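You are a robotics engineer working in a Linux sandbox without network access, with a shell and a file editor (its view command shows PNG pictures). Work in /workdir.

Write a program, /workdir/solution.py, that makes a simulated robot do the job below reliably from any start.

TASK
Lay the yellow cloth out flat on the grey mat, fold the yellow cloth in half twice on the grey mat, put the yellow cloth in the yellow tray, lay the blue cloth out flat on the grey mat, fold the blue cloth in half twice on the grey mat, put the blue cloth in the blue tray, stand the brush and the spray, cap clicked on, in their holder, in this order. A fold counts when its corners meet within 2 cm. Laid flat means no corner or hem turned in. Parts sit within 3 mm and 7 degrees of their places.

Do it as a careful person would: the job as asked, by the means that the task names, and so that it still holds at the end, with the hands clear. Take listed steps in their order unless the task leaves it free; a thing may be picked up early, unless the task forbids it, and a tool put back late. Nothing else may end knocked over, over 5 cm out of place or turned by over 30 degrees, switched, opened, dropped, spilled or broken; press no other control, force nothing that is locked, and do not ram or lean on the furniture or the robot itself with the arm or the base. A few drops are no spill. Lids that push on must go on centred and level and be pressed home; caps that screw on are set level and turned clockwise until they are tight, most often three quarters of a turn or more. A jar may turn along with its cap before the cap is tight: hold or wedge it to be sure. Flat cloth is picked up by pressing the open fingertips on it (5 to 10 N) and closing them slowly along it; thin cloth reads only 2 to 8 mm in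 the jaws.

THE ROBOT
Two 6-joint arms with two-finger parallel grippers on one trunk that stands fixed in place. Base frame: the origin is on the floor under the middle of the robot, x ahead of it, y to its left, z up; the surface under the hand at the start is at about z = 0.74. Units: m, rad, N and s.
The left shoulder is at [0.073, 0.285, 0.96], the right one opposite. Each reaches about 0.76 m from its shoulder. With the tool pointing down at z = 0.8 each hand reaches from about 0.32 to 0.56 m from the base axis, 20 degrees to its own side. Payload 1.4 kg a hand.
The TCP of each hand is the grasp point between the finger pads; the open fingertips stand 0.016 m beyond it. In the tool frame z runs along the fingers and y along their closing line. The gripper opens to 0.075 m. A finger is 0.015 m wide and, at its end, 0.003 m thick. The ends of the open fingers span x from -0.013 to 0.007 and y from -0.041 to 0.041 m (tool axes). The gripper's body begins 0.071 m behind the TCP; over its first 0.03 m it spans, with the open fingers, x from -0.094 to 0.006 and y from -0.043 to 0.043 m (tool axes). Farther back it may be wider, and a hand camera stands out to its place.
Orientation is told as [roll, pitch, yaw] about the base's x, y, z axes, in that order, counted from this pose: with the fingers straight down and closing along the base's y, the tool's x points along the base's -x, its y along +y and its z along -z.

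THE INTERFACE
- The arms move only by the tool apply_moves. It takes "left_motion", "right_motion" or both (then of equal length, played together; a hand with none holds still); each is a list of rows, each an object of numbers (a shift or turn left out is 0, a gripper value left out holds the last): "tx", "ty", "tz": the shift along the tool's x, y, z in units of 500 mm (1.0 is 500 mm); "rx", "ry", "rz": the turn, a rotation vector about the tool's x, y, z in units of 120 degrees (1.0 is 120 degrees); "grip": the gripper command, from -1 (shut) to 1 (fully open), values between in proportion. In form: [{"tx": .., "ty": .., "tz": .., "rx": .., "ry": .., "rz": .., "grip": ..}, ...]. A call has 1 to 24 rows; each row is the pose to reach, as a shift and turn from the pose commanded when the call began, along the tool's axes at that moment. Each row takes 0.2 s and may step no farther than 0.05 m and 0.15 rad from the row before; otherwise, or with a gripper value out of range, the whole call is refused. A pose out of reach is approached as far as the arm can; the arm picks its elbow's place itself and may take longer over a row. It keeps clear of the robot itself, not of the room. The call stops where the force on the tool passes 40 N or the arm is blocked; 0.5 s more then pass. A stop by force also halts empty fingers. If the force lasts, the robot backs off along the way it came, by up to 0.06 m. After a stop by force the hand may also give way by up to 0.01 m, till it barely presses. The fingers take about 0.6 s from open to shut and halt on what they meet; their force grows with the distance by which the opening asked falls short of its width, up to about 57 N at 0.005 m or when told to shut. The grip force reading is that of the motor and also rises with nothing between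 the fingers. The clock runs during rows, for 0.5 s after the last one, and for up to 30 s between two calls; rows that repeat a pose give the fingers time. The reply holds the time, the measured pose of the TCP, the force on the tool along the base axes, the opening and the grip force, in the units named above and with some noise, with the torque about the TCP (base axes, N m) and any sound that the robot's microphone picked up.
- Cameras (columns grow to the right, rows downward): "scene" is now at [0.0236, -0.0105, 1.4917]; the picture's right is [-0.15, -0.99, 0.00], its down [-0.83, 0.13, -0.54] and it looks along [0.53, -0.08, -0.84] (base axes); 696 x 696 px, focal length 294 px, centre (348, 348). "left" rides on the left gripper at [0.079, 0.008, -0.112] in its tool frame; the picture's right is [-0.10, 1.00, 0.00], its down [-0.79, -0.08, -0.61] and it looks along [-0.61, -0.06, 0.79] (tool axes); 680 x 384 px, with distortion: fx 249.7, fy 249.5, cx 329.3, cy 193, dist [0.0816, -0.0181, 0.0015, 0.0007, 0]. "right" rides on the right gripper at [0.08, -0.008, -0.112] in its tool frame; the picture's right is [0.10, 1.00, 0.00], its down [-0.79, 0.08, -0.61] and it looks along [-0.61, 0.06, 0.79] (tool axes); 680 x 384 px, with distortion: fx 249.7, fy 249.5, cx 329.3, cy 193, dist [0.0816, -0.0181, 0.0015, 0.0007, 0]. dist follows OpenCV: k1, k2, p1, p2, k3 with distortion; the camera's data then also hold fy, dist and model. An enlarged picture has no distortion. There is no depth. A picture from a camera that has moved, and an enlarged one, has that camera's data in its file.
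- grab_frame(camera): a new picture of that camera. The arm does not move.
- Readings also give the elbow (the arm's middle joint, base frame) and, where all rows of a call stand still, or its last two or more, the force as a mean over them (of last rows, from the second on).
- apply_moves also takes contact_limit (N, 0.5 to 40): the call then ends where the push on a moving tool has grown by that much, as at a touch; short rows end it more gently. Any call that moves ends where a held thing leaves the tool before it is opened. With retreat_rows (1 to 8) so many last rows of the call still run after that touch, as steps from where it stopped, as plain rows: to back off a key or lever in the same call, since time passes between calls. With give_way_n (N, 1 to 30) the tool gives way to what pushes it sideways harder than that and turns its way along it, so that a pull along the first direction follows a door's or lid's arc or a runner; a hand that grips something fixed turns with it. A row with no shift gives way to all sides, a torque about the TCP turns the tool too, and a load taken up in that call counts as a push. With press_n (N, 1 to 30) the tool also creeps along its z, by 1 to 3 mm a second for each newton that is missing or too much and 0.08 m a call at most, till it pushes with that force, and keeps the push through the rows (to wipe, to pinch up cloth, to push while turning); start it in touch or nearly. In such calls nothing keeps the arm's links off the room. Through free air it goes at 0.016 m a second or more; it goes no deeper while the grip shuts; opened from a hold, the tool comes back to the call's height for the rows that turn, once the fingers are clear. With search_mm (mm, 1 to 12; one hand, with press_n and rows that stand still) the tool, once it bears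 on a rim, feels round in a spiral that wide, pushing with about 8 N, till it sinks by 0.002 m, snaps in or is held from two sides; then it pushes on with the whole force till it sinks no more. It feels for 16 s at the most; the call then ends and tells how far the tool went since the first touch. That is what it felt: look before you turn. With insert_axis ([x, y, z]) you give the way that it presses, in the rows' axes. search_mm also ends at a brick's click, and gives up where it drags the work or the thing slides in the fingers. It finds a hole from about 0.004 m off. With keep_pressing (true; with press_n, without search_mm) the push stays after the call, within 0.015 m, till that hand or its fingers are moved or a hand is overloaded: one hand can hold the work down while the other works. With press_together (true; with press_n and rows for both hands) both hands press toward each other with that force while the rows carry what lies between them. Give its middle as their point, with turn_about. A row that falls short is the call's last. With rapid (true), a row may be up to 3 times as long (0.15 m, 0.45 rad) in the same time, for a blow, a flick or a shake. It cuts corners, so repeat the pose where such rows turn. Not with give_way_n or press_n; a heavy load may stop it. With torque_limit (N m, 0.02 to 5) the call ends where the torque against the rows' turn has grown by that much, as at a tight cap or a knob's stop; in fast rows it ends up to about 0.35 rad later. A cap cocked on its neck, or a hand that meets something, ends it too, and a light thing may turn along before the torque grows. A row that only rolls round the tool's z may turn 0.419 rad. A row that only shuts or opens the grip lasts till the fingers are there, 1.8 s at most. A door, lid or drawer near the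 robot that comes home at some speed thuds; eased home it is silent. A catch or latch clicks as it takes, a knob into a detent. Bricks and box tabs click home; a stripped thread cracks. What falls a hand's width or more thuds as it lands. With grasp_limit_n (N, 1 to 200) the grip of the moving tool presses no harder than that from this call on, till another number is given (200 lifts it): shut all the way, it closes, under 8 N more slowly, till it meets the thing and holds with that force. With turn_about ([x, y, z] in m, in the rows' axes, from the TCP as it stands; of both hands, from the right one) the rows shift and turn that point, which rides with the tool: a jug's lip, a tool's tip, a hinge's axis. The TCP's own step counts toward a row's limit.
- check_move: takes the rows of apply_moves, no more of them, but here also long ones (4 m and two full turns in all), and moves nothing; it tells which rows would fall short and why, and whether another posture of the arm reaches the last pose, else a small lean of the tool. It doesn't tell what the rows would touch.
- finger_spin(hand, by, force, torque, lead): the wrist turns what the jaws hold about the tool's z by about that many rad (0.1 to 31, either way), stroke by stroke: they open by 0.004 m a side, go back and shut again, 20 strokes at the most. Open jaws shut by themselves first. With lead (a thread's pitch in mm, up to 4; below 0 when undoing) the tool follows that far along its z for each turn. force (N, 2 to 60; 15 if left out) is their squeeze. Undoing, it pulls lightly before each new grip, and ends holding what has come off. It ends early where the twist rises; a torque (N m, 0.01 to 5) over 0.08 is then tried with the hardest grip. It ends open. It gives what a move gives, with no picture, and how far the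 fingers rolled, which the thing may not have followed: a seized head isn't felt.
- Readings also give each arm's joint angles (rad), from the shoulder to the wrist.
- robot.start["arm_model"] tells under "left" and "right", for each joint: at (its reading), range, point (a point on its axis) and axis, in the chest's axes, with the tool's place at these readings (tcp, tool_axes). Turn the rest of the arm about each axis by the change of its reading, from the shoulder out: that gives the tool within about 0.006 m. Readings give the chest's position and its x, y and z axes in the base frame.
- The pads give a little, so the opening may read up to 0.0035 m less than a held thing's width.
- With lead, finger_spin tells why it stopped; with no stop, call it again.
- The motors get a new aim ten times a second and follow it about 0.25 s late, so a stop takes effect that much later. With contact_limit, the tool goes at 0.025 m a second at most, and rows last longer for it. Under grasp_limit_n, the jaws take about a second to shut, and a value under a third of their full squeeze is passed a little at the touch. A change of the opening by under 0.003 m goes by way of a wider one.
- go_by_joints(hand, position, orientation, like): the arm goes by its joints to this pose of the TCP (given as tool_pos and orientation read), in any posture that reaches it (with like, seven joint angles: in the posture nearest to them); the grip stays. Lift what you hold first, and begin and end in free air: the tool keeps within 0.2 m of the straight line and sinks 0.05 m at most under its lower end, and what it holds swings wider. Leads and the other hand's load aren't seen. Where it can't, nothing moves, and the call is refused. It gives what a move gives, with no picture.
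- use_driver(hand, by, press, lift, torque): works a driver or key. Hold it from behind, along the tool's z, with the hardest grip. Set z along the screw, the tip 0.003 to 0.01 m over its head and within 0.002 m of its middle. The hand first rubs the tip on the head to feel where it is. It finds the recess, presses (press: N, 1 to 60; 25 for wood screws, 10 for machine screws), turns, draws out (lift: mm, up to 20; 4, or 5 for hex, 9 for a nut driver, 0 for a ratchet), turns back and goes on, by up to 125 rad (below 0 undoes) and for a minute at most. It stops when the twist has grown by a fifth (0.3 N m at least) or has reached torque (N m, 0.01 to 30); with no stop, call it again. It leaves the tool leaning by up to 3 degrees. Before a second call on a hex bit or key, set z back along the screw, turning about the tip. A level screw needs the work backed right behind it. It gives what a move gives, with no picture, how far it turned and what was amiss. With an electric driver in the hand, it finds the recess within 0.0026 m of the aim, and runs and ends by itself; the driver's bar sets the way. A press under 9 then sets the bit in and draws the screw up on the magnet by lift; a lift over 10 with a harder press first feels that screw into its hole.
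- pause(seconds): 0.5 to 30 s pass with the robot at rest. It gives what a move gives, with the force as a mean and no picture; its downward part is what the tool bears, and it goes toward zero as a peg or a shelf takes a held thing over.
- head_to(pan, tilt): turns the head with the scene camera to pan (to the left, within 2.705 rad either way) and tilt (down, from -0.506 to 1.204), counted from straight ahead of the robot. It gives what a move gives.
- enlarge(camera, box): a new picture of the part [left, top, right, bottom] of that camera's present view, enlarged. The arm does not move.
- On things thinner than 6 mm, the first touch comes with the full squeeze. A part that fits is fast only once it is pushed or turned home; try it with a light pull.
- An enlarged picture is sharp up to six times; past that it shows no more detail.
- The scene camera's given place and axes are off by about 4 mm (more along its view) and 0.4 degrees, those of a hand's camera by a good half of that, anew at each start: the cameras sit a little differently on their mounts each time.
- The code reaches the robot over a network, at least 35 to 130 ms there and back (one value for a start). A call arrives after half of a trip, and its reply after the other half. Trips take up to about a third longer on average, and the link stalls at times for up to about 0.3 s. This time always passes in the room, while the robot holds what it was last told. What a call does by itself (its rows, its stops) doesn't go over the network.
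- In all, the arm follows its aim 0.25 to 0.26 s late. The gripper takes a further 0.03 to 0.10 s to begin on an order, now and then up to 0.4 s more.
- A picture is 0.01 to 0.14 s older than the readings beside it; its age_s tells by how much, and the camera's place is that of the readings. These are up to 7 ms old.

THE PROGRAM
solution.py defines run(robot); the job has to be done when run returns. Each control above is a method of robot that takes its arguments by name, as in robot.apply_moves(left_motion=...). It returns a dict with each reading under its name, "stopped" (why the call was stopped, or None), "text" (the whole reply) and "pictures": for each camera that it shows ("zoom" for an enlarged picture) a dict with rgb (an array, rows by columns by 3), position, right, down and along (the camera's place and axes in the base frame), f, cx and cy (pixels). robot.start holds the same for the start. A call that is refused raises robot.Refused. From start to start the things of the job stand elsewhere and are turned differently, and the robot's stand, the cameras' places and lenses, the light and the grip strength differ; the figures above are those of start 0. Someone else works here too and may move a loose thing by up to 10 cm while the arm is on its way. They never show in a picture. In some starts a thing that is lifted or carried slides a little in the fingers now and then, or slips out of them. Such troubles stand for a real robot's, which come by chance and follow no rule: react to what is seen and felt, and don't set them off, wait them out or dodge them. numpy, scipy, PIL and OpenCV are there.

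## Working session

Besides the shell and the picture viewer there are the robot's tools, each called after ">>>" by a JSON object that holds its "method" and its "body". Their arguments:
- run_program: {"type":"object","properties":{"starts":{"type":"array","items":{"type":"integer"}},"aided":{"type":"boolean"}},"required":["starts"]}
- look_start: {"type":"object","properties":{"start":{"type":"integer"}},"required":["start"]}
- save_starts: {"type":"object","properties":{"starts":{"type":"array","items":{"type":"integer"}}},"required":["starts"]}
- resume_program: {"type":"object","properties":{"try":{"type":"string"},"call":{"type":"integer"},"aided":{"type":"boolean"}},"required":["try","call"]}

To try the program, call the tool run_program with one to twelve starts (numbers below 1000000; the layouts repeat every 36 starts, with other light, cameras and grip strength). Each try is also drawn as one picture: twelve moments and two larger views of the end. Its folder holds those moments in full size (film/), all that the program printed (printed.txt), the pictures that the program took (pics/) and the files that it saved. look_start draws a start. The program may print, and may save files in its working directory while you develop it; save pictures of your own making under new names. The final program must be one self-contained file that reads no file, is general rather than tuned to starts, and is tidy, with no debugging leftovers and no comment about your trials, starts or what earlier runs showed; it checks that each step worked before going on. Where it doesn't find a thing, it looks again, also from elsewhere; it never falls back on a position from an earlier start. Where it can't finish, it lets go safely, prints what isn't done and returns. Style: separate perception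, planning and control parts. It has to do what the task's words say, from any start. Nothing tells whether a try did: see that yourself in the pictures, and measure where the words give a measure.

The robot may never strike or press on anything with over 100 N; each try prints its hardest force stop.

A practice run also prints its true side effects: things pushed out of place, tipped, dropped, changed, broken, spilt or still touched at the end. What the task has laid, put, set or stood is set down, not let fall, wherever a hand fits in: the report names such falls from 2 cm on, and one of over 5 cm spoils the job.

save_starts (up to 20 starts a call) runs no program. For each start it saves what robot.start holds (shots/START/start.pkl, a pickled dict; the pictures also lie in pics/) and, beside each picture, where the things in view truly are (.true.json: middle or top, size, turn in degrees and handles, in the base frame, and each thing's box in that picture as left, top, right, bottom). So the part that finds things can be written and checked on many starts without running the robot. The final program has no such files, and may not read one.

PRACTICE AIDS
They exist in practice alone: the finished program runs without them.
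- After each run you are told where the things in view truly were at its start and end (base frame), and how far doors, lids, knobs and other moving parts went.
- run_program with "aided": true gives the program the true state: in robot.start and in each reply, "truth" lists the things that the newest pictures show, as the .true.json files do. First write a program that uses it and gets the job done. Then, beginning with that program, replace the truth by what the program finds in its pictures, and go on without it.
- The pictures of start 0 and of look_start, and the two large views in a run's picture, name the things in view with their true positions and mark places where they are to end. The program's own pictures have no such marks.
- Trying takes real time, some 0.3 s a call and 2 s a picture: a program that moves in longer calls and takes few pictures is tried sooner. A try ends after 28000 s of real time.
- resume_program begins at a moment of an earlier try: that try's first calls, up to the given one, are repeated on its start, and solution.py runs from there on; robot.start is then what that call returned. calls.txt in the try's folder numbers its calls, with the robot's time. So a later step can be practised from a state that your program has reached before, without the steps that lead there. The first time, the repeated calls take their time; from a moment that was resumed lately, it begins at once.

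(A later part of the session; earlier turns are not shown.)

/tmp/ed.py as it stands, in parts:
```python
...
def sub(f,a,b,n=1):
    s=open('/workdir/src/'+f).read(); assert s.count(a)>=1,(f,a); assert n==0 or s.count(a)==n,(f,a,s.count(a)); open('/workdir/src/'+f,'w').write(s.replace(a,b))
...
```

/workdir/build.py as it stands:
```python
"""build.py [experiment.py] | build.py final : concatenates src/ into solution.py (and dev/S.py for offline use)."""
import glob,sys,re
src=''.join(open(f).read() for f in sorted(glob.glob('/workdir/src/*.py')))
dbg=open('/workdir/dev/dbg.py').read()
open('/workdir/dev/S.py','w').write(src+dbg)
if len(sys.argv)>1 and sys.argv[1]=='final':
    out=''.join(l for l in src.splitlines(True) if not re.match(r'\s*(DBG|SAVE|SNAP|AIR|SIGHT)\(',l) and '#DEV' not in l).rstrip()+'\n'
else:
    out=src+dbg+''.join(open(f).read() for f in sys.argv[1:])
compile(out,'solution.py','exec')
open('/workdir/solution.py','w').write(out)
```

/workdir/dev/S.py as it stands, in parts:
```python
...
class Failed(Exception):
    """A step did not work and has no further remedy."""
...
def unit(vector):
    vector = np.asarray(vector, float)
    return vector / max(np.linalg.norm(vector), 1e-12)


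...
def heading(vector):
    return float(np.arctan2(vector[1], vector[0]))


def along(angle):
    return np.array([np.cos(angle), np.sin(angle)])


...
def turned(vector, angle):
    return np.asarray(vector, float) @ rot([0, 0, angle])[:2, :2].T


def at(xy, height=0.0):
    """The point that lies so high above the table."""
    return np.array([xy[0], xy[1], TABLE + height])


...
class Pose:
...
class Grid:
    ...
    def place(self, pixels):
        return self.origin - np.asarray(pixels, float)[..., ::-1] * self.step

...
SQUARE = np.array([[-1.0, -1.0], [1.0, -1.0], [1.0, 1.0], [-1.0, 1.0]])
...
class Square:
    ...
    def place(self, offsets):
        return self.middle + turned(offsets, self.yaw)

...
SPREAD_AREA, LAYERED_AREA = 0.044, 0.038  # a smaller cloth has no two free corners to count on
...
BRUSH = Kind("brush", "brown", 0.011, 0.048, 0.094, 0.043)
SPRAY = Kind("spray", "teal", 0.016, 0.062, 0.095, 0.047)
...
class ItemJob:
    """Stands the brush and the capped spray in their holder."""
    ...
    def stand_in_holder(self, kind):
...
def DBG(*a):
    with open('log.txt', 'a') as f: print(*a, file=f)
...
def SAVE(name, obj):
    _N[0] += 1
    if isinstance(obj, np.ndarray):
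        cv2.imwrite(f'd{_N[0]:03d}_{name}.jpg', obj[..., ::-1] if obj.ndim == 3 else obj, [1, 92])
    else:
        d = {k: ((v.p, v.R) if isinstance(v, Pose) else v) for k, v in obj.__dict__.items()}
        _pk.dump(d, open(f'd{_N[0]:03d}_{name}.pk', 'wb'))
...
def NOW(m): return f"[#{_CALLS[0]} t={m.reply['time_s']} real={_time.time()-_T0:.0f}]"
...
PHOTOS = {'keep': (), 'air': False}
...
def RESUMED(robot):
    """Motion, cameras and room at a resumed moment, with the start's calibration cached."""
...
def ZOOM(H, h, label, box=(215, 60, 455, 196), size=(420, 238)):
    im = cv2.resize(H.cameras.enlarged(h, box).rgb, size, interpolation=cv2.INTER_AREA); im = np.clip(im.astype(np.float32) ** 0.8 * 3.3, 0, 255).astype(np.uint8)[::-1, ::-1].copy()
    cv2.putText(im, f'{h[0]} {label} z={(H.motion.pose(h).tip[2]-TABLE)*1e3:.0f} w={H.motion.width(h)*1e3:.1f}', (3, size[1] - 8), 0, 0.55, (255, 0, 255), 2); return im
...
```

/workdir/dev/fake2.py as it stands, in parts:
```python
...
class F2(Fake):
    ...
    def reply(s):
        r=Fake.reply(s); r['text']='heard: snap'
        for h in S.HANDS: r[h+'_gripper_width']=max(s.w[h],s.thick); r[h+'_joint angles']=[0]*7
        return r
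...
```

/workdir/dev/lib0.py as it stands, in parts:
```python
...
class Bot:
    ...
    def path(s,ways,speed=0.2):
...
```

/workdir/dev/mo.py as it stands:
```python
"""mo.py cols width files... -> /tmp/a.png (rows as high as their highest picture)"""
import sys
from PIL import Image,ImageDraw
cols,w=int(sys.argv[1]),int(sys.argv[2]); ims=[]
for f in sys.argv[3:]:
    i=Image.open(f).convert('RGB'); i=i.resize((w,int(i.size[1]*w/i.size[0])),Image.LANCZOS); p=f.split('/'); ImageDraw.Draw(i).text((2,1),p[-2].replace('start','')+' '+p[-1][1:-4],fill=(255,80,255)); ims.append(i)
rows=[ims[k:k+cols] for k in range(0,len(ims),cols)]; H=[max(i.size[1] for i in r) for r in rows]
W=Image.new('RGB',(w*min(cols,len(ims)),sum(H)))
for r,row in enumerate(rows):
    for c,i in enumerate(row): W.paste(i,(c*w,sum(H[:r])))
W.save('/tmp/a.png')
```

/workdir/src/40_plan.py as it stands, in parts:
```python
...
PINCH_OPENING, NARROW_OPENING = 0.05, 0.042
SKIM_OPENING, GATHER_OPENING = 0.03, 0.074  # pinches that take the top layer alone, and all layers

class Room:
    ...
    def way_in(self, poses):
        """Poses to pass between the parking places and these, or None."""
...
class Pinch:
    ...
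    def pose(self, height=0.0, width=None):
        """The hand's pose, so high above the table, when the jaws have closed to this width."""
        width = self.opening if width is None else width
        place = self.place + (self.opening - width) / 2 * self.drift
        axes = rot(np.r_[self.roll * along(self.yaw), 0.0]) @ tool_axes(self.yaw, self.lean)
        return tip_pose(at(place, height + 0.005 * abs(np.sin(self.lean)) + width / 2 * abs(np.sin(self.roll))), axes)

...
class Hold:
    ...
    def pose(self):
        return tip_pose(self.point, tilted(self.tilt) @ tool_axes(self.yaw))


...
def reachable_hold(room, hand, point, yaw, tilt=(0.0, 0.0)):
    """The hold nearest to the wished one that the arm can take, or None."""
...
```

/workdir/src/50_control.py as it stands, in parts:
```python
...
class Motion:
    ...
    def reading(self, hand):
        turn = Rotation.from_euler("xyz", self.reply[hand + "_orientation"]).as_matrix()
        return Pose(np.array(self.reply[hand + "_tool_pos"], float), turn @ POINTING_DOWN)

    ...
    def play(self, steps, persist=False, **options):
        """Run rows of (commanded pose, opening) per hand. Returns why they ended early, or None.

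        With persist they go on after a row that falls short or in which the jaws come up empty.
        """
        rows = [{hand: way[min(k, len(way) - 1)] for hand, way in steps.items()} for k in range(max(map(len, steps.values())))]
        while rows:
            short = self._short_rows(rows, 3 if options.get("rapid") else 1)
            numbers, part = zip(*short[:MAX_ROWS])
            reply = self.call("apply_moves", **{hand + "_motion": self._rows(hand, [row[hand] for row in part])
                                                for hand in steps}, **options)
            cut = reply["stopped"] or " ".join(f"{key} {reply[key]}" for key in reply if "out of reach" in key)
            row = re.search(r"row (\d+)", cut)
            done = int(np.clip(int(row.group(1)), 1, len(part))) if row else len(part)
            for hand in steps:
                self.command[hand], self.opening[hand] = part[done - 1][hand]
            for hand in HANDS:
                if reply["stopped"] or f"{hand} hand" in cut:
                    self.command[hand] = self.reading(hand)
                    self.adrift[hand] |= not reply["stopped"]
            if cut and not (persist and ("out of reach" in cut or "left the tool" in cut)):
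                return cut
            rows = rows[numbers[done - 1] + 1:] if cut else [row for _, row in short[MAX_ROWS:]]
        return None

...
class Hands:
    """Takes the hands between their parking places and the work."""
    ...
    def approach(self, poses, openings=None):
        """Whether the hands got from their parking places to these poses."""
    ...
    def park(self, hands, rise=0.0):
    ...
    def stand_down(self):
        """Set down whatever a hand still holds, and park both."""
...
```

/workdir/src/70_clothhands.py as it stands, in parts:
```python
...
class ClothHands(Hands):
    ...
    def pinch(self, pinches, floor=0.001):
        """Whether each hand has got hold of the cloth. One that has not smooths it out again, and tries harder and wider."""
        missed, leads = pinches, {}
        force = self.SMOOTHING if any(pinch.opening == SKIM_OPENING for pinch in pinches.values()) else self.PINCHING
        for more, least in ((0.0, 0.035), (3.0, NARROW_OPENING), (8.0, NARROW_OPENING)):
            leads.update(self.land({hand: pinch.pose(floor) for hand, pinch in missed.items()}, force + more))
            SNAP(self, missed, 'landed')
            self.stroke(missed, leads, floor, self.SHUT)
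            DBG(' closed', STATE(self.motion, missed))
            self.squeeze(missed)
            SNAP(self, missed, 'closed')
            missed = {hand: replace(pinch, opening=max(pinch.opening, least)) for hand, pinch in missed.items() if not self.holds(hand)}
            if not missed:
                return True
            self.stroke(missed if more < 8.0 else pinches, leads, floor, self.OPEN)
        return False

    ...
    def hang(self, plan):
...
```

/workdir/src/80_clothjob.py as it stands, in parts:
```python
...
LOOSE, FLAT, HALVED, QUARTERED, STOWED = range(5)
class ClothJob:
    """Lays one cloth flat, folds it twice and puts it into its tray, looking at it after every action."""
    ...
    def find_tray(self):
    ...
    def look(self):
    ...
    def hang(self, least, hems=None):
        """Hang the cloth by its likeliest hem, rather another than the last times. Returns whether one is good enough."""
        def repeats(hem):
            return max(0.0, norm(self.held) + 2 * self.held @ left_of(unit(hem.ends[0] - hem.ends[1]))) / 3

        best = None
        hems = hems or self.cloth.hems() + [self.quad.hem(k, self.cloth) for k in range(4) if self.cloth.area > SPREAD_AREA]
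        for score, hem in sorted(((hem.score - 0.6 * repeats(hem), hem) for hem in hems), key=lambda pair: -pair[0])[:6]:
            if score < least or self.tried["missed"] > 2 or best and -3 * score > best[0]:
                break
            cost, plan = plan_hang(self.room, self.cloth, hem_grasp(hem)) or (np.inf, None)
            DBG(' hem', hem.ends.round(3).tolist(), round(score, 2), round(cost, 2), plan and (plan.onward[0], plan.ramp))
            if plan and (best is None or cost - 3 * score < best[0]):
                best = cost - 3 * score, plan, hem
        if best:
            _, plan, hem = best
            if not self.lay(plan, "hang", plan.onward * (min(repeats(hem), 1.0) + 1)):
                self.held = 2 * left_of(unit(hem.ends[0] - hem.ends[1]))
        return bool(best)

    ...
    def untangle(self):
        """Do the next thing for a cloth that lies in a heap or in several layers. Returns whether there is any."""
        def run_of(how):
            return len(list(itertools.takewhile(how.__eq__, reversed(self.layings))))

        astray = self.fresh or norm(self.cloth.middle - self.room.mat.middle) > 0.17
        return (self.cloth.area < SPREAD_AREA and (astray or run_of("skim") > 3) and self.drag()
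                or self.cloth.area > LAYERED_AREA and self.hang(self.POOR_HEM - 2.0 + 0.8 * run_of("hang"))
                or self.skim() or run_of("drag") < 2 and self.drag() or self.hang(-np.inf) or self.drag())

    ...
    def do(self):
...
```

>>> {"method": "resume_program", "body": {"try": "056_start9", "call": 39}}

```text
start 9: the program ran to its end; ended at 149 s after 62 calls; force stops 0; side effects: none; picture: runs/060_start9/film.png
truly, at the start (base frame, m): yellow cloth middle [0.396, 0.314, 0.754]; grey mat top [0.483, 0.06, 0.74], turned -90.0 degrees; blue cloth middle [0.45, -0.241, 0.752]; blue tray top [0.623, -0.212, 0.744], turned -90.0 degrees; screen spray middle [0.323, -0.362, 0.786], turned -135.0 degrees; dust brush middle [0.319, -0.449, 0.787], turned -48.0 degrees; spray cap middle [0.448, -0.456, 0.754], turned -175.0 degrees; parcel box right front ear middle [0.347, -0.651, 0.741], turned to -0.0 degrees (shut 90.0, open 0.0); parcel box inner wall middle [0.468, -0.598, 0.741], turned to -0.0 degrees (shut 90.0, open 0.0); parcel box wall top middle [0.468, -0.625, 0.741], turned to -0.0 degrees (shut 90.0, open 0.0); parcel box right side middle [0.347, -0.743, 0.741], turned to 0.0 degrees (shut 90.0, open 0.0); parcel box front wall middle [0.468, -0.653, 0.741], turned to -0.0 degrees (shut 90.0, open 0.0); mended phone middle [0.518, -0.515, 0.748], turned -174.0 degrees; parcel box middle [0.468, -0.743, 0.741], turned -180.0 degrees; parcel box right back ear middle [0.348, -0.834, 0.741], turned to 0.0 degrees (shut 90.0, open 0.0); parcel box left front ear middle [0.589, -0.651, 0.741], turned to -0.0 degrees (shut 90.0, open 0.0)
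truly, at the end (base frame, m): yellow cloth middle [0.396, 0.314, 0.754]; grey mat top [0.483, 0.06, 0.74], turned -90.0 degrees; yellow tray top [0.623, 0.332, 0.744], turned -90.0 degrees; blue cloth middle [0.499, 0.033, 0.748]; blue tray top [0.623, -0.212, 0.744], turned -90.0 degrees; screen spray middle [0.323, -0.362, 0.786], turned -135.0 degrees; dust brush middle [0.319, -0.449, 0.787], turned -48.0 degrees; spray cap middle [0.448, -0.456, 0.754], turned -175.0 degrees
truly, parts that move: parcel box right front ear turns from 90 (shut) to 0 (open) degrees: -0 at the start, -0 to -0 on the way, -0 at the end; parcel box inner wall turns from 90 (shut) to 0 (open) degrees: -0 at the start, -0 to -0 on the way, -0 at the end; parcel box wall top turns from 90 (shut) to 0 (open) degrees: -0 at the start, -0 to -0 on the way, -0 at the end; parcel box right side turns from 90 (shut) to 0 (open) degrees: 0 at the start, 0 to 0 on the way, 0 at the end; parcel box front wall turns from 90 (shut) to 0 (open) degrees: -0 at the start, -0 to -0 on the way, -0 at the end; parcel box right back ear turns from 90 (shut) to 0 (open) degrees: 0 at the start, 0 to 0 on the way, 0 at the end; parcel box left front ear turns from 90 (shut) to 0 (open) degrees: -0 at the start, -0 to -0 on the way, -0 at the end
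```

```bash
cd /workdir; for r in 059_start12 060_start9; do grep -v "carried\|pressed\|spread\|STATE" runs/$r/log.txt | cut -c1-200; done; python3 dev/mo.py 7 280 runs/059_start12/d*.jpg runs/060_start9/d*.jpg
```

```text
/workdir/runs/059_start12 Square(middle=array([0.4358, 0.061 ]), yaw=0.0) [#5 t=133.6 real=2]
 TRAY yellow [0.143 0.274] 0.0
SEEN yellow heap d002 A=327 len [258, 127, 254, 128] cgap [1, 4, 2, 3] hgap 3 tips [0.9, 0.7, 0.4, 0.9] over -12 [#7 t=133.6 real=3]
 skim [[0.341, 0.027], [0.521, -0.061]] 0.212 -1.0 1.0 6
 landed 4.0 l [0.341 0.027] z=2.3 tilt=0.1 w=29.6 g=0 F=[-0.  0.  9.] | r [ 0.52  -0.061] z=0.0 tilt=0.1 w=29.9 g=0 F=[-2. -1.  6.] t=141.0 #11 miss [[0.2, -0.0], [-0.3, 0.1]]
 closed l [0.341 0.023] z=2.4 tilt=-0.3 w=0.1 g=45 F=[-1.  1.  6.] | r [ 0.522 -0.061] z=0.3 tilt=0.1 w=0.0 g=45 F=[4. 3. 7.] t=143.6 #12
   ! 13 apply_moves right hand out of reach, approached as far as the arm can row 1 (row 1: the arm can't take that pose from this posture; short by 0.0 m and 0.07 rad) []
 landed 7.0 l [0.339 0.028] z=1.6 tilt=-0.1 w=34.6 g=0 F=[-3.  3. 11.] | r [ 0.529 -0.055] z=-3.1 tilt=-1.9 w=34.4 g=0 F=[-0.  3. 20.] t=151.3 #18 miss [[-1.6, 0.7], [8.2, 6.0]]
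 closed l [0.341 0.025] z=1.9 tilt=-0.3 w=1.9 g=20 F=[ 0. -0. 10.] | r [ 0.524 -0.062] z=-3.7 tilt=-0.6 w=0.2 g=7 F=[-1.  2. 20.] t=153.9 #19
 squeezed l [0.341 0.025] z=1.8 tilt=-0.3 w=1.7 g=59 F=[-3.  2. 11.] | r [ 0.524 -0.062] z=-3.7 tilt=-0.6 w=0.2 g=7 F=[-0.  1. 21.] t=155.3 #20
 landed 12.0 r [ 0.527 -0.056] z=-6.1 tilt=-1.1 w=42.3 g=0 F=[-2.  0. 25.] t=161.8 #25 miss [[6.3, 5.3]]
 closed r [ 0.523 -0.062] z=-6.8 tilt=0.2 w=3.2 g=10 F=[-3.  0. 26.] t=164.4 #26
 squeezed r [ 0.523 -0.062] z=-6.8 tilt=0.4 w=2.1 g=59 F=[-1.  0. 26.] t=165.2 #27
 gap [0.203 0.208 0.212]
SEEN yellow skim d005 A=542 len [248, 201, 251, 230] cgap [6, 2, 3, 5] hgap 18 tips [0.0, 0.0, 0.9, 0.8] over -42 [#42 t=186.8 real=74]
 landed 4.0 l [ 0.337 -0.056] z=3.1 tilt=0.2 w=0.0 g=46 F=[-2.  3.  8.] | r [ 0.538 -0.049] z=0.1 tilt=0.6 w=0.0 g=45 F=[-10.  -5.   7.] t=194.1 #47 miss [[0.7, -0.9], [-1.2, 0.7]]
 slid l [ 0.298 -0.064] z=2.2 tilt=4.0 w=0.0 g=45 F=[ 7. -1.  6.] | r [ 0.534 -0.048] z=0.1 tilt=1.5 w=0.0 g=45 F=[-5. -2.  7.] t=196.9 #48 [[-39.0, -9.0], [-5.0, 2.0]] [[-54.0, 1.0], [0.0, 0.0]]
SEEN yellow stretch d007 A=548 len [233, 246, 204, 251] cgap [1, 2, 4, 1] hgap 28 tips [0.7, 0.9, 0.8, 0.0] over -36 [#53 t=202.8 real=86]
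 hem [[0.533, -0.073], [0.54, 0.172]] 1.18 0.03 (np.float64(1.0), 1.0)
 landed 7.0 l [0.504 0.163] z=1.2 tilt=-0.5 w=50.0 g=0 F=[ 1.  0. 10.] | r [ 0.497 -0.062] z=-0.1 tilt=0.3 w=49.6 g=0 F=[ 0. -0.  6.] t=211.0 #59 miss [[-2.2, 1.2], [-3.0, 0.1]]
 closed l [0.507 0.163] z=1.0 tilt=0.0 w=2.0 g=59 F=[-3.  1.  9.] | r [ 0.496 -0.062] z=0.1 tilt=0.5 w=1.7 g=58 F=[-0.  0.  6.] t=213.7 #60
 gap [0.236 0.234 0.232]
SEEN yellow hang d010 A=618 len [253, 242, 254, 253] cgap [6, 16, 3, 4] hgap 9 tips [0.9, 0.0, 0.9, 0.9] over -26 [#73 t=233.4 real=120]
Traceback (most recent call last):
  File "solution.py", line 3046, in run
    job.do()
    ~~~~~~^^
  File "solution.py", line 2763, in do
    DEV_HOOK(self)  #DEV
    ~~~~~~~~^^^^^^
  File "solution.py", line 3039, in DEV_HOOK
    if _K[0] > 3: raise Failed('enough')
                  ^^^^^^^^^^^^^^^^^^^^^^
<run_path>.Failed: enough

/workdir/runs/060_start9 Square(middle=array([0.4866, 0.0603]), yaw=0.0) [#5 t=46.1 real=2]
look {'brush': [0.3229, -0.4502, 0.0], 'spray': [0.3271, -0.3625, 0.0], 'cap': [0.4518, -0.4567, 0.0]} [#6 t=46.1 real=3]
 TRAY blue [ 0.139 -0.272] -1.0
SEEN blue heap d003 A=179 len [92, 120, 179, 192] cgap [12, 7, 2, 24] hgap 20 tips [0.0, 0.0, 0.0, 0.0] over 216 [#8 t=46.1 real=5]
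 drag unhook right [ 0.495 -0.26 ] [0.477 0.14  0.76 ] 7
 landed 4.0 r [ 0.493 -0.26 ] z=0.1 tilt=-0.2 w=30.4 g=0 F=[-4. -1.  7.] t=52.4 #12 miss [[-1.6, 0.0]]
 closed r [ 0.491 -0.26 ] z=0.8 tilt=-0.4 w=1.6 g=54 F=[ 0. -0.  7.] t=55.2 #13
SEEN blue drag d005 A=231 len [126, 219, 119, 175] cgap [2, 7, 25, 4] hgap 16 tips [0.0, 0.5, 0.0, 0.0] over -56 [#20 t=67.4 real=25]
 skim [[0.496, -0.023], [0.52, 0.124]] 0.161 1.0 1.0 7
 landed 4.0 l [0.519 0.124] z=2.2 tilt=0.0 w=30.1 g=0 F=[ 8. -2.  7.] | r [ 0.496 -0.024] z=0.7 tilt=0.2 w=29.7 g=0 F=[-7. -4.  6.] t=75.0 #25 miss [[-0.8, 0.1], [-0.3, -0.3]]
 closed l [0.519 0.124] z=2.2 tilt=-0.1 w=1.4 g=54 F=[ 2. -0.  8.] | r [ 0.497 -0.022] z=0.7 tilt=0.1 w=1.6 g=54 F=[1. 0. 8.] t=78.0 #26
 gap [0.181 0.171 0.161]
SEEN blue skim d008 A=407 len [266, 146, 228, 195] cgap [38, 4, 4, 29] hgap 33 tips [0.0, 1.0, 0.4, 0.0] over -24 [#41 t=99.5 real=63]
 hem [[0.454, -0.086], [0.587, -0.061]] -0.71 inf None
 hem [[0.454, -0.086], [0.605, -0.04]] -1.2 inf None
 hem [[0.587, -0.061], [0.624, 0.106]] -1.65 2.9 (np.float64(1.0), 1.0)
 hem [[0.605, -0.04], [0.624, 0.106]] -1.84 5.4 (np.float64(1.0), 1.0)
 hem [[0.605, -0.04], [0.604, 0.088]] -2.49 5.2 (np.float64(1.0), 1.0)
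 hem [[0.587, -0.061], [0.604, 0.088]] -2.51 3.01 (np.float64(1.0), 1.0)
 landed 7.0 l [0.58  0.122] z=2.9 tilt=-0.1 w=49.8 g=0 F=[ 5. -1.  7.] | r [ 0.557 -0.043] z=0.1 tilt=0.2 w=49.4 g=0 F=[-9. -4. 10.] t=108.3 #47 miss [[-3.0, -0.0], [0.4, 0.2]]
 closed l [0.583 0.118] z=2.9 tilt=-1.0 w=2.1 g=54 F=[-1.  0.  8.] | r [ 0.558 -0.041] z=0.4 tilt=0.2 w=2.5 g=54 F=[ 4.  1. 10.] t=126.9 #48
 gap [0.214 0.216 0.219]
SEEN blue hang d011 A=422 len [256, 242, 256, 242] cgap [32, 9, 103, 35] hgap 90 tips [0.0, 0.9, 0.0, 0.0] over 17 [#62 t=148.4 real=119]
Traceback (most recent call last):
  File "solution.py", line 3046, in run
    job.do()
    ~~~~~~^^
  File "solution.py", line 2763, in do
    DEV_HOOK(self)  #DEV
    ~~~~~~~~^^^^^^
  File "solution.py", line 3039, in DEV_HOOK
    if _K[0] > 3: raise Failed('enough')
                  ^^^^^^^^^^^^^^^^^^^^^^
<run_path>.Failed: enough
```

View /tmp/a.png

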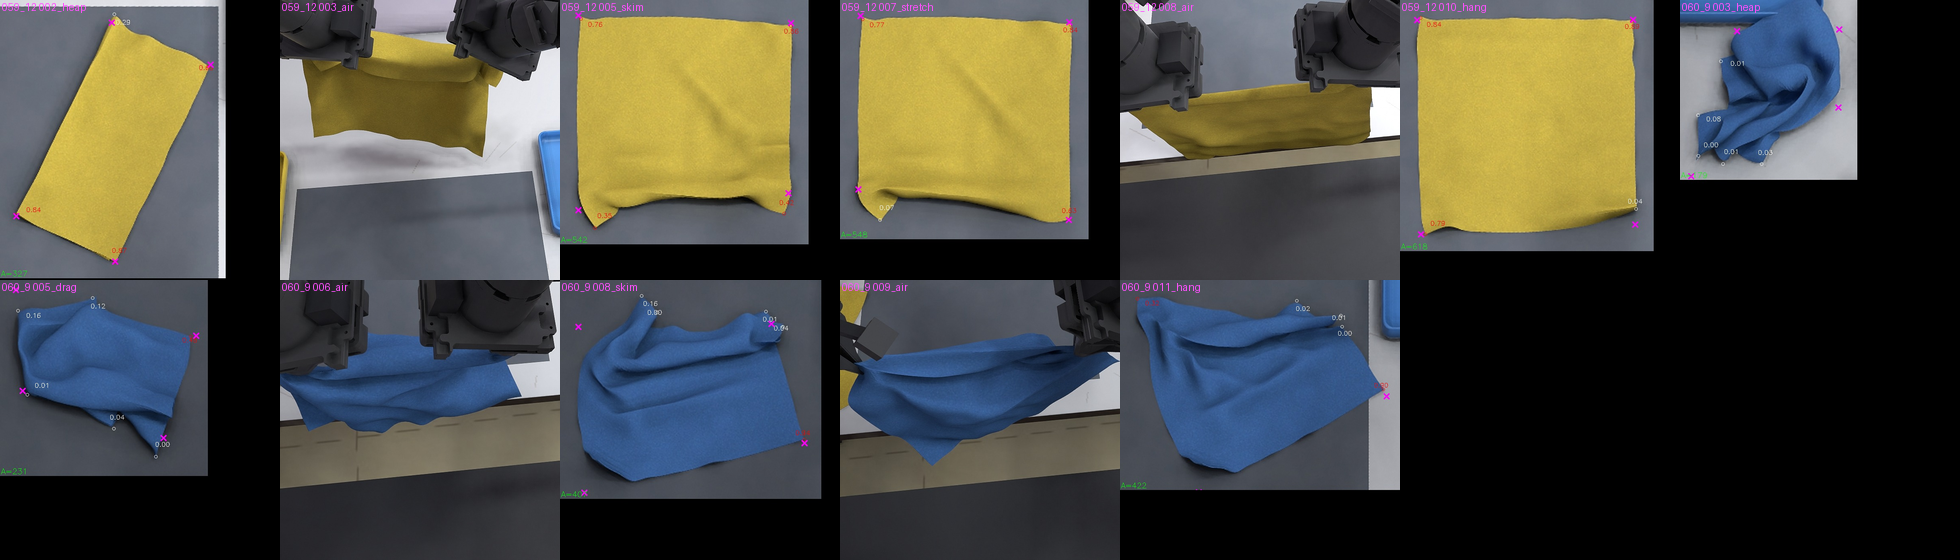

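```bash
cd /workdir; cat > /tmp/e.py <<'EOF'
import sys; sys.path.insert(0,'/workdir/dev')
from ed import *
sub('80_clothjob.py','for k in range(4) if self.cloth.area > SPREAD_AREA]','for k in range(4) if self.cloth.area > LAYERED_AREA]')
sub('80_clothjob.py','self.hang(self.POOR_HEM - 2.0 + 0.8 * run_of("hang"))','self.hang(self.POOR_HEM - 0.3 + 0.3 * run_of("hang"))')
sub('40_plan.py','SKIM_OPENING, GATHER_OPENING = 0.03, 0.074','SKIM_OPENING, GATHER_OPENING = 0.032, 0.074')
sub('70_clothhands.py','((0.0, 0.035), (3.0','((0.0, 0.037), (3.0')
sub('50_control.py','''                    self.command[hand] = self.reading(hand)
''','''                    only_turned = not reply["stopped"] and all(float(way) < 0.002 for way in re.findall(r"short by ([\\d.]+) m", cut) or [1])
                    self.command[hand] = Pose((self.command[hand] if only_turned else self.reading(hand)).p, self.reading(hand).R)
''')
EOF
python3 /tmp/e.py; grep -h "   !" runs/05[0-4]_start*/log.txt | grep "out of reach" | sed 's/^ *! [0-9]* //' | cut -c1-250 | sort | uniq -c | sort -rn | head -12
cat > dev/e33.py <<'EOF'
LIMIT = 900
def CORNER(job, p, inward, label):
    H = job.hands; h = 'right' if job.side < 0 or label == 'open' else 'left'
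    for hh, turn in itertools.product((h, 'left' if h == 'right' else 'right'), (0, -0.5, 0.5, -1.0, 1.0)):
        yaw = heading(inward) + turn
        hold = reachable_hold(job.room, hh, at(p + 0.02 * inward, 0.075), yaw, 0.35 * along(yaw))
        if hold and job.room.way_in({hh: hold.pose()}) is not None and H.approach({hh: hold.pose()}, {hh: 0.075}):
            SAVE('corner', ZOOM(H, hh, label, (130, 0, 550, 237), (760, 430))); H.park([hh]); break
def DEV_HOOK(job):
    t = job.hands.motion.reply['time_s']
    if t > LIMIT - 80 * (job.state == LOOSE): raise Failed('time')
def run(robot):
    try:
        no = int(_os.getcwd().split('start')[-1].split('_')[0]); order = 'blue yellow items' if no % 2 else 'yellow blue items'
        m, c, room = RESUMED(robot); DBG(order); PHOTOS['after'] = True
        jobs = {cc: ClothJob(m, c, room, cc, s) for cc, s in (('yellow', 1), ('blue', -1))}
        for j in jobs.values(): j.find_tray()
        items = ItemJob(m, c, room)
        for what in order.split():
            try:
                if m.reply['time_s'] > LIMIT - 150: break
                if what == 'items':
                    for step in (lambda: items.stand_in_holder(BRUSH), items.put_cap_on, lambda: items.stand_in_holder(SPRAY)):
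                        try: step(); DBG('STEP OK', NOW(m))
                        except Failed as e: DBG('FAILED', e)
                else:
                    j = jobs[what]; items.look(); j.do(); DBG('DONE', what, NOW(m))
                    way = unit(max((turned(cc, j.tray.yaw) for cc in SQUARE), key=lambda w: w @ (j.tray.middle - room.mat.place([-0.1, 0]))))
                    CORNER(j, j.tray.middle - 0.075 * way, way, 'stowed')
            except Failed as e: DBG('FAILED', e); break
            except Exception:
                import traceback; DBG(traceback.format_exc()); Hands(m, c, room).stand_down(); break
    except Exception:
        import traceback; DBG(traceback.format_exc())
EOF
python3 build.py dev/e33.py; python3 dev/fake2.py 2>&1 | tail -4; sed -n 1,60p dev/t_feas.py
```

```text
      1 apply_moves right hand out of reach, approached as far as the arm can row 2 (row 2: the arm would meet the other arm; short by 0.014 m and 0.0 rad) []
      1 apply_moves right hand out of reach, approached as far as the arm can row 2 (row 2: the arm would meet the other arm; short by 0.006 m and 0.0 rad) []
      1 apply_moves right hand out of reach, approached as far as the arm can row 1 (row 1: the arm would meet the other arm; short by 0.036 m and 0.0 rad) []
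      1 apply_moves right hand out of reach, approached as far as the arm can row 1 (row 1: the arm would meet the other arm; short by 0.011 m and 0.0 rad) []
      1 apply_moves left hand out of reach, approached as far as the arm can row 1 (row 1: the arm can't take that pose from this posture; short by 0.0 m and 0.07 rad) []
halved 101.70000000000005 [0.5   0.866]
quartered 128.70000000000007 [ 1. -0.]
stowed 147.20000000000005 stowed
True False False True 187.0999999999999
"""Feasibility of the cloth plans over all layouts, with synthetic cloths."""
import sys,json,time,os
sys.path.insert(0,'/workdir/dev'); from S import *
os.chdir('/tmp')
def synth(corners):
    mid=np.mean(corners,0)
    v=View(dict(rgb=np.zeros((400,400,3),np.uint8),position=[*mid,1.74],right=[0,-1,0],down=[-1,0,0],along=[0,0,-1],f=1000,cx=200,cy=200))
    cv2.fillPoly(v.rgb,[np.round(v.project([at(c,0.002) for c in corners])*8).astype(np.int32)],(230,190,30),shift=3)
    c=find_cloth(v,'yellow'); return c,Quad(c)
def rect(mid,yaw,a,b): return np.array([mid+turned(s*[a/2,b/2],yaw) for s in SQUARE])
def layout(no):
    T={t['name']:t for t in json.load(open(f'/workdir/shots/{no}/pics/000_scene.true.json'))['things']}
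    mat=Square(np.array(T['grey mat']['top'][:2]),0.0); room=Room({h:Arm(h) for h in HANDS},mat)
    trays={s:Square(mat.place([0.14,0.272*s]),0.0) for s in (1,-1)}
    for s in trays: room.things[f't{s}']=rim_balls(trays[s])
    for n,r,h in (('screen spray',0.016,0.092),('dust brush',0.013,0.094),('spray cap',0.012,0.029)):
        if n in T: room.things[n]=column_balls(T[n]['centre'][:2],r,h)
    return mat,room,trays,T
def grid_layout(x,y):
    mat=Square(np.array([x,y]),0.0); room=Room({h:Arm(h) for h in HANDS},mat)
    trays={s:Square(mat.place([0.14,0.272*s]),0.0) for s in (1,-1)}
    for s in trays: room.things[f't{s}']=rim_balls(trays[s])
    return mat,room,trays
def ramp_of(p): return round((norm(np.mean([p.way[-9][h].tip[:2]-p.way[-7][h].tip[:2] for h in HANDS],0))+0.02)/0.11,1)
if __name__=='__main__':
  for x,y in itertools.product([float(a) for a in sys.argv[1:]],(-0.04,0.01,0.06,0.11,0.16)):
    mat,room,trays=grid_layout(x,y); t=time.time(); out=[]
    cl,q=synth(rect(mat.middle,0.02,0.25,0.25))
    for side in (1,-1):
        p=room.plan(plan_first_fold,cl,q,side); out+=['| f1',p and (int(round(np.degrees(heading(p.onward)))),ramp_of(p))]
        if not p: continue
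        ends=np.mean([p.way[-3][h].tip[:2] for h in HANDS],0); mid=ends-p.onward*(0.104-0.0625)
        p2=room.plan(plan_second_fold,mid+0.0625*p.onward,mid-0.0625*p.onward,trays[side]); out+=['f2',p2 and (int(round(np.degrees(heading(p2.onward)))),ramp_of(p2))]
        if not p2: continue
        ends=np.mean([p2.way[-3][h].tip[:2] for h in HANDS],0); mid=ends-p2.onward*(0.104-0.0625); spine=left_of(p2.onward)*np.sign(p.onward[1])
        corner=mid+0.0625*(spine+p2.onward); p3=room.plan(plan_stow,corner,-unit(spine+p2.onward),trays[side])
        out+=[(mid-mat.middle).round(2),'st',p3 and (int(round(np.degrees(heading(p3.onward)))),round(float(list(p3.pinches.values())[0].lean),1))]
    print(mat.middle,*out,f'{time.time()-t:.0f}s',flush=True)
```

```bash
cd /workdir; (python3 dev/t_feas.py 0.383 0.483 > /tmp/f1.txt 2>&1 &) ; python3 dev/t_feas.py 0.433 0.533; sleep 5; cat /tmp/f1.txt
```

```text
[ 0.433 -0.04 ] | f1 (60, 1.0) f2 (0, 1.0) [0.   0.05] st (30, 0.2) | f1 (-60, 1.0) f2 (0, 1.0) [ 0.   -0.05] st (-30, 0.1) 1s
[0.433 0.01 ] | f1 (60, 1.0) f2 (0, 1.0) [0.   0.05] st (30, 0.1) | f1 (-60, 1.0) f2 (0, 1.0) [ 0.   -0.05] st (-30, 0.1) 1s
[0.433 0.06 ] | f1 (60, 1.0) f2 (0, 1.0) [0.   0.05] st (30, 0.1) | f1 (-60, 1.0) f2 (0, 1.0) [ 0.   -0.05] st (-30, 0.2) 1s
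[0.433 0.11 ] | f1 (60, 1.0) f2 (0, 1.0) [0.   0.05] st (30, 0.1) | f1 (-70, 1.0) f2 (0, 1.0) [ 0.   -0.05] st (-30, 0.3) 1s
[0.433 0.16 ] | f1 (60, 1.0) f2 (0, 1.0) [0.   0.05] st (30, 0.1) | f1 (-120, 1.0) f2 (0, 1.0) [ 0.   -0.05] st (-30, 0.4) 1s
[ 0.533 -0.04 ] | f1 (80, 1.0) f2 (0, 1.0) [-0.05  0.05] st (30, 0.4) | f1 (-80, 1.0) f2 (0, 1.0) [-0.05 -0.05] st (-30, 0.2) 4s
[0.533 0.01 ] | f1 (80, 1.0) f2 (0, 1.0) [-0.05  0.05] st (30, 0.3) | f1 (-80, 1.0) f2 (0, 1.0) [-0.05 -0.05] st (-30, 0.3) 3s
[0.533 0.06 ] | f1 (80, 1.0) f2 (0, 1.0) [-0.05  0.05] st (30, 0.2) | f1 (-80, 1.0) f2 (0, 1.0) [-0.05 -0.05] st (-30, 0.4) 2s
[0.533 0.11 ] | f1 (-80, 1.0) f2 (90, 1.0) [-0.05  0.  ] st (30, 0.2) | f1 (-80, 1.0) f2 (0, 1.0) [-0.05 -0.05] st (-30, 0.5) 6s
[0.533 0.16 ] | f1 None | f1 None 0s
[ 0.383 -0.04 ] | f1 (60, 0.6) f2 (0, 1.0) [0.05 0.05] st (30, 0.2) | f1 (-60, 0.6) f2 (0, 1.0) [ 0.05 -0.05] st (-30, 0.1) 4s
[0.383 0.01 ] | f1 (60, 0.6) f2 (0, 1.0) [0.05 0.05] st (30, 0.1) | f1 (-60, 0.6) f2 (0, 1.0) [ 0.05 -0.05] st (-30, 0.1) 4s
[0.383 0.06 ] | f1 (60, 0.6) f2 (0, 1.0) [0.05 0.05] st (30, 0.1) | f1 (-60, 0.6) f2 (0, 1.0) [ 0.05 -0.05] st (-30, 0.2) 3s
[0.383 0.11 ] | f1 (60, 0.6) f2 (0, 1.0) [0.05 0.05] st (30, 0.1) | f1 (-60, 0.6) f2 (0, 1.0) [ 0.05 -0.05] st (-30, 0.3) 3s
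[0.383 0.16 ] | f1 (60, 0.6) f2 (0, 1.0) [0.05 0.05] st (30, 0.1) | f1 (60, 0.6) f2 (-90, 1.0) [ 0.05 -0.05] st (-30, 0.4) 4s
[ 0.483 -0.04 ] | f1 (70, 1.0) f2 (0, 1.0) [-0.05  0.05] st (30, 0.2) | f1 (-60, 1.0) f2 (0, 1.0) [-0.05 -0.05] st (-30, 0.1) 1s
[0.483 0.01 ] | f1 (60, 1.0) f2 (0, 1.0) [-0.05  0.05] st (30, 0.1) | f1 (-60, 1.0) f2 (0, 1.0) [-0.05 -0.05] st (-30, 0.1) 1s
[0.483 0.06 ] | f1 (60, 1.0) f2 (0, 1.0) [-0.05  0.05] st (30, 0.1) | f1 (-70, 1.0) f2 (0, 1.0) [-0.05 -0.05] st (-30, 0.2) 1s
[0.483 0.11 ] | f1 (60, 1.0) f2 (0, 1.0) [-0.05  0.05] st (30, 0.1) | f1 (-70, 1.0) f2 (0, 1.0) [-0.05 -0.05] st (-30, 0.3) 1s
[0.483 0.16 ] | f1 (60, 1.0) f2 (0, 1.0) [-0.05  0.05] st (30, 0.1) | f1 (-120, 0.5) f2 (0, 1.0) [-0.05 -0.05] st (-30, 0.4) 2s
```

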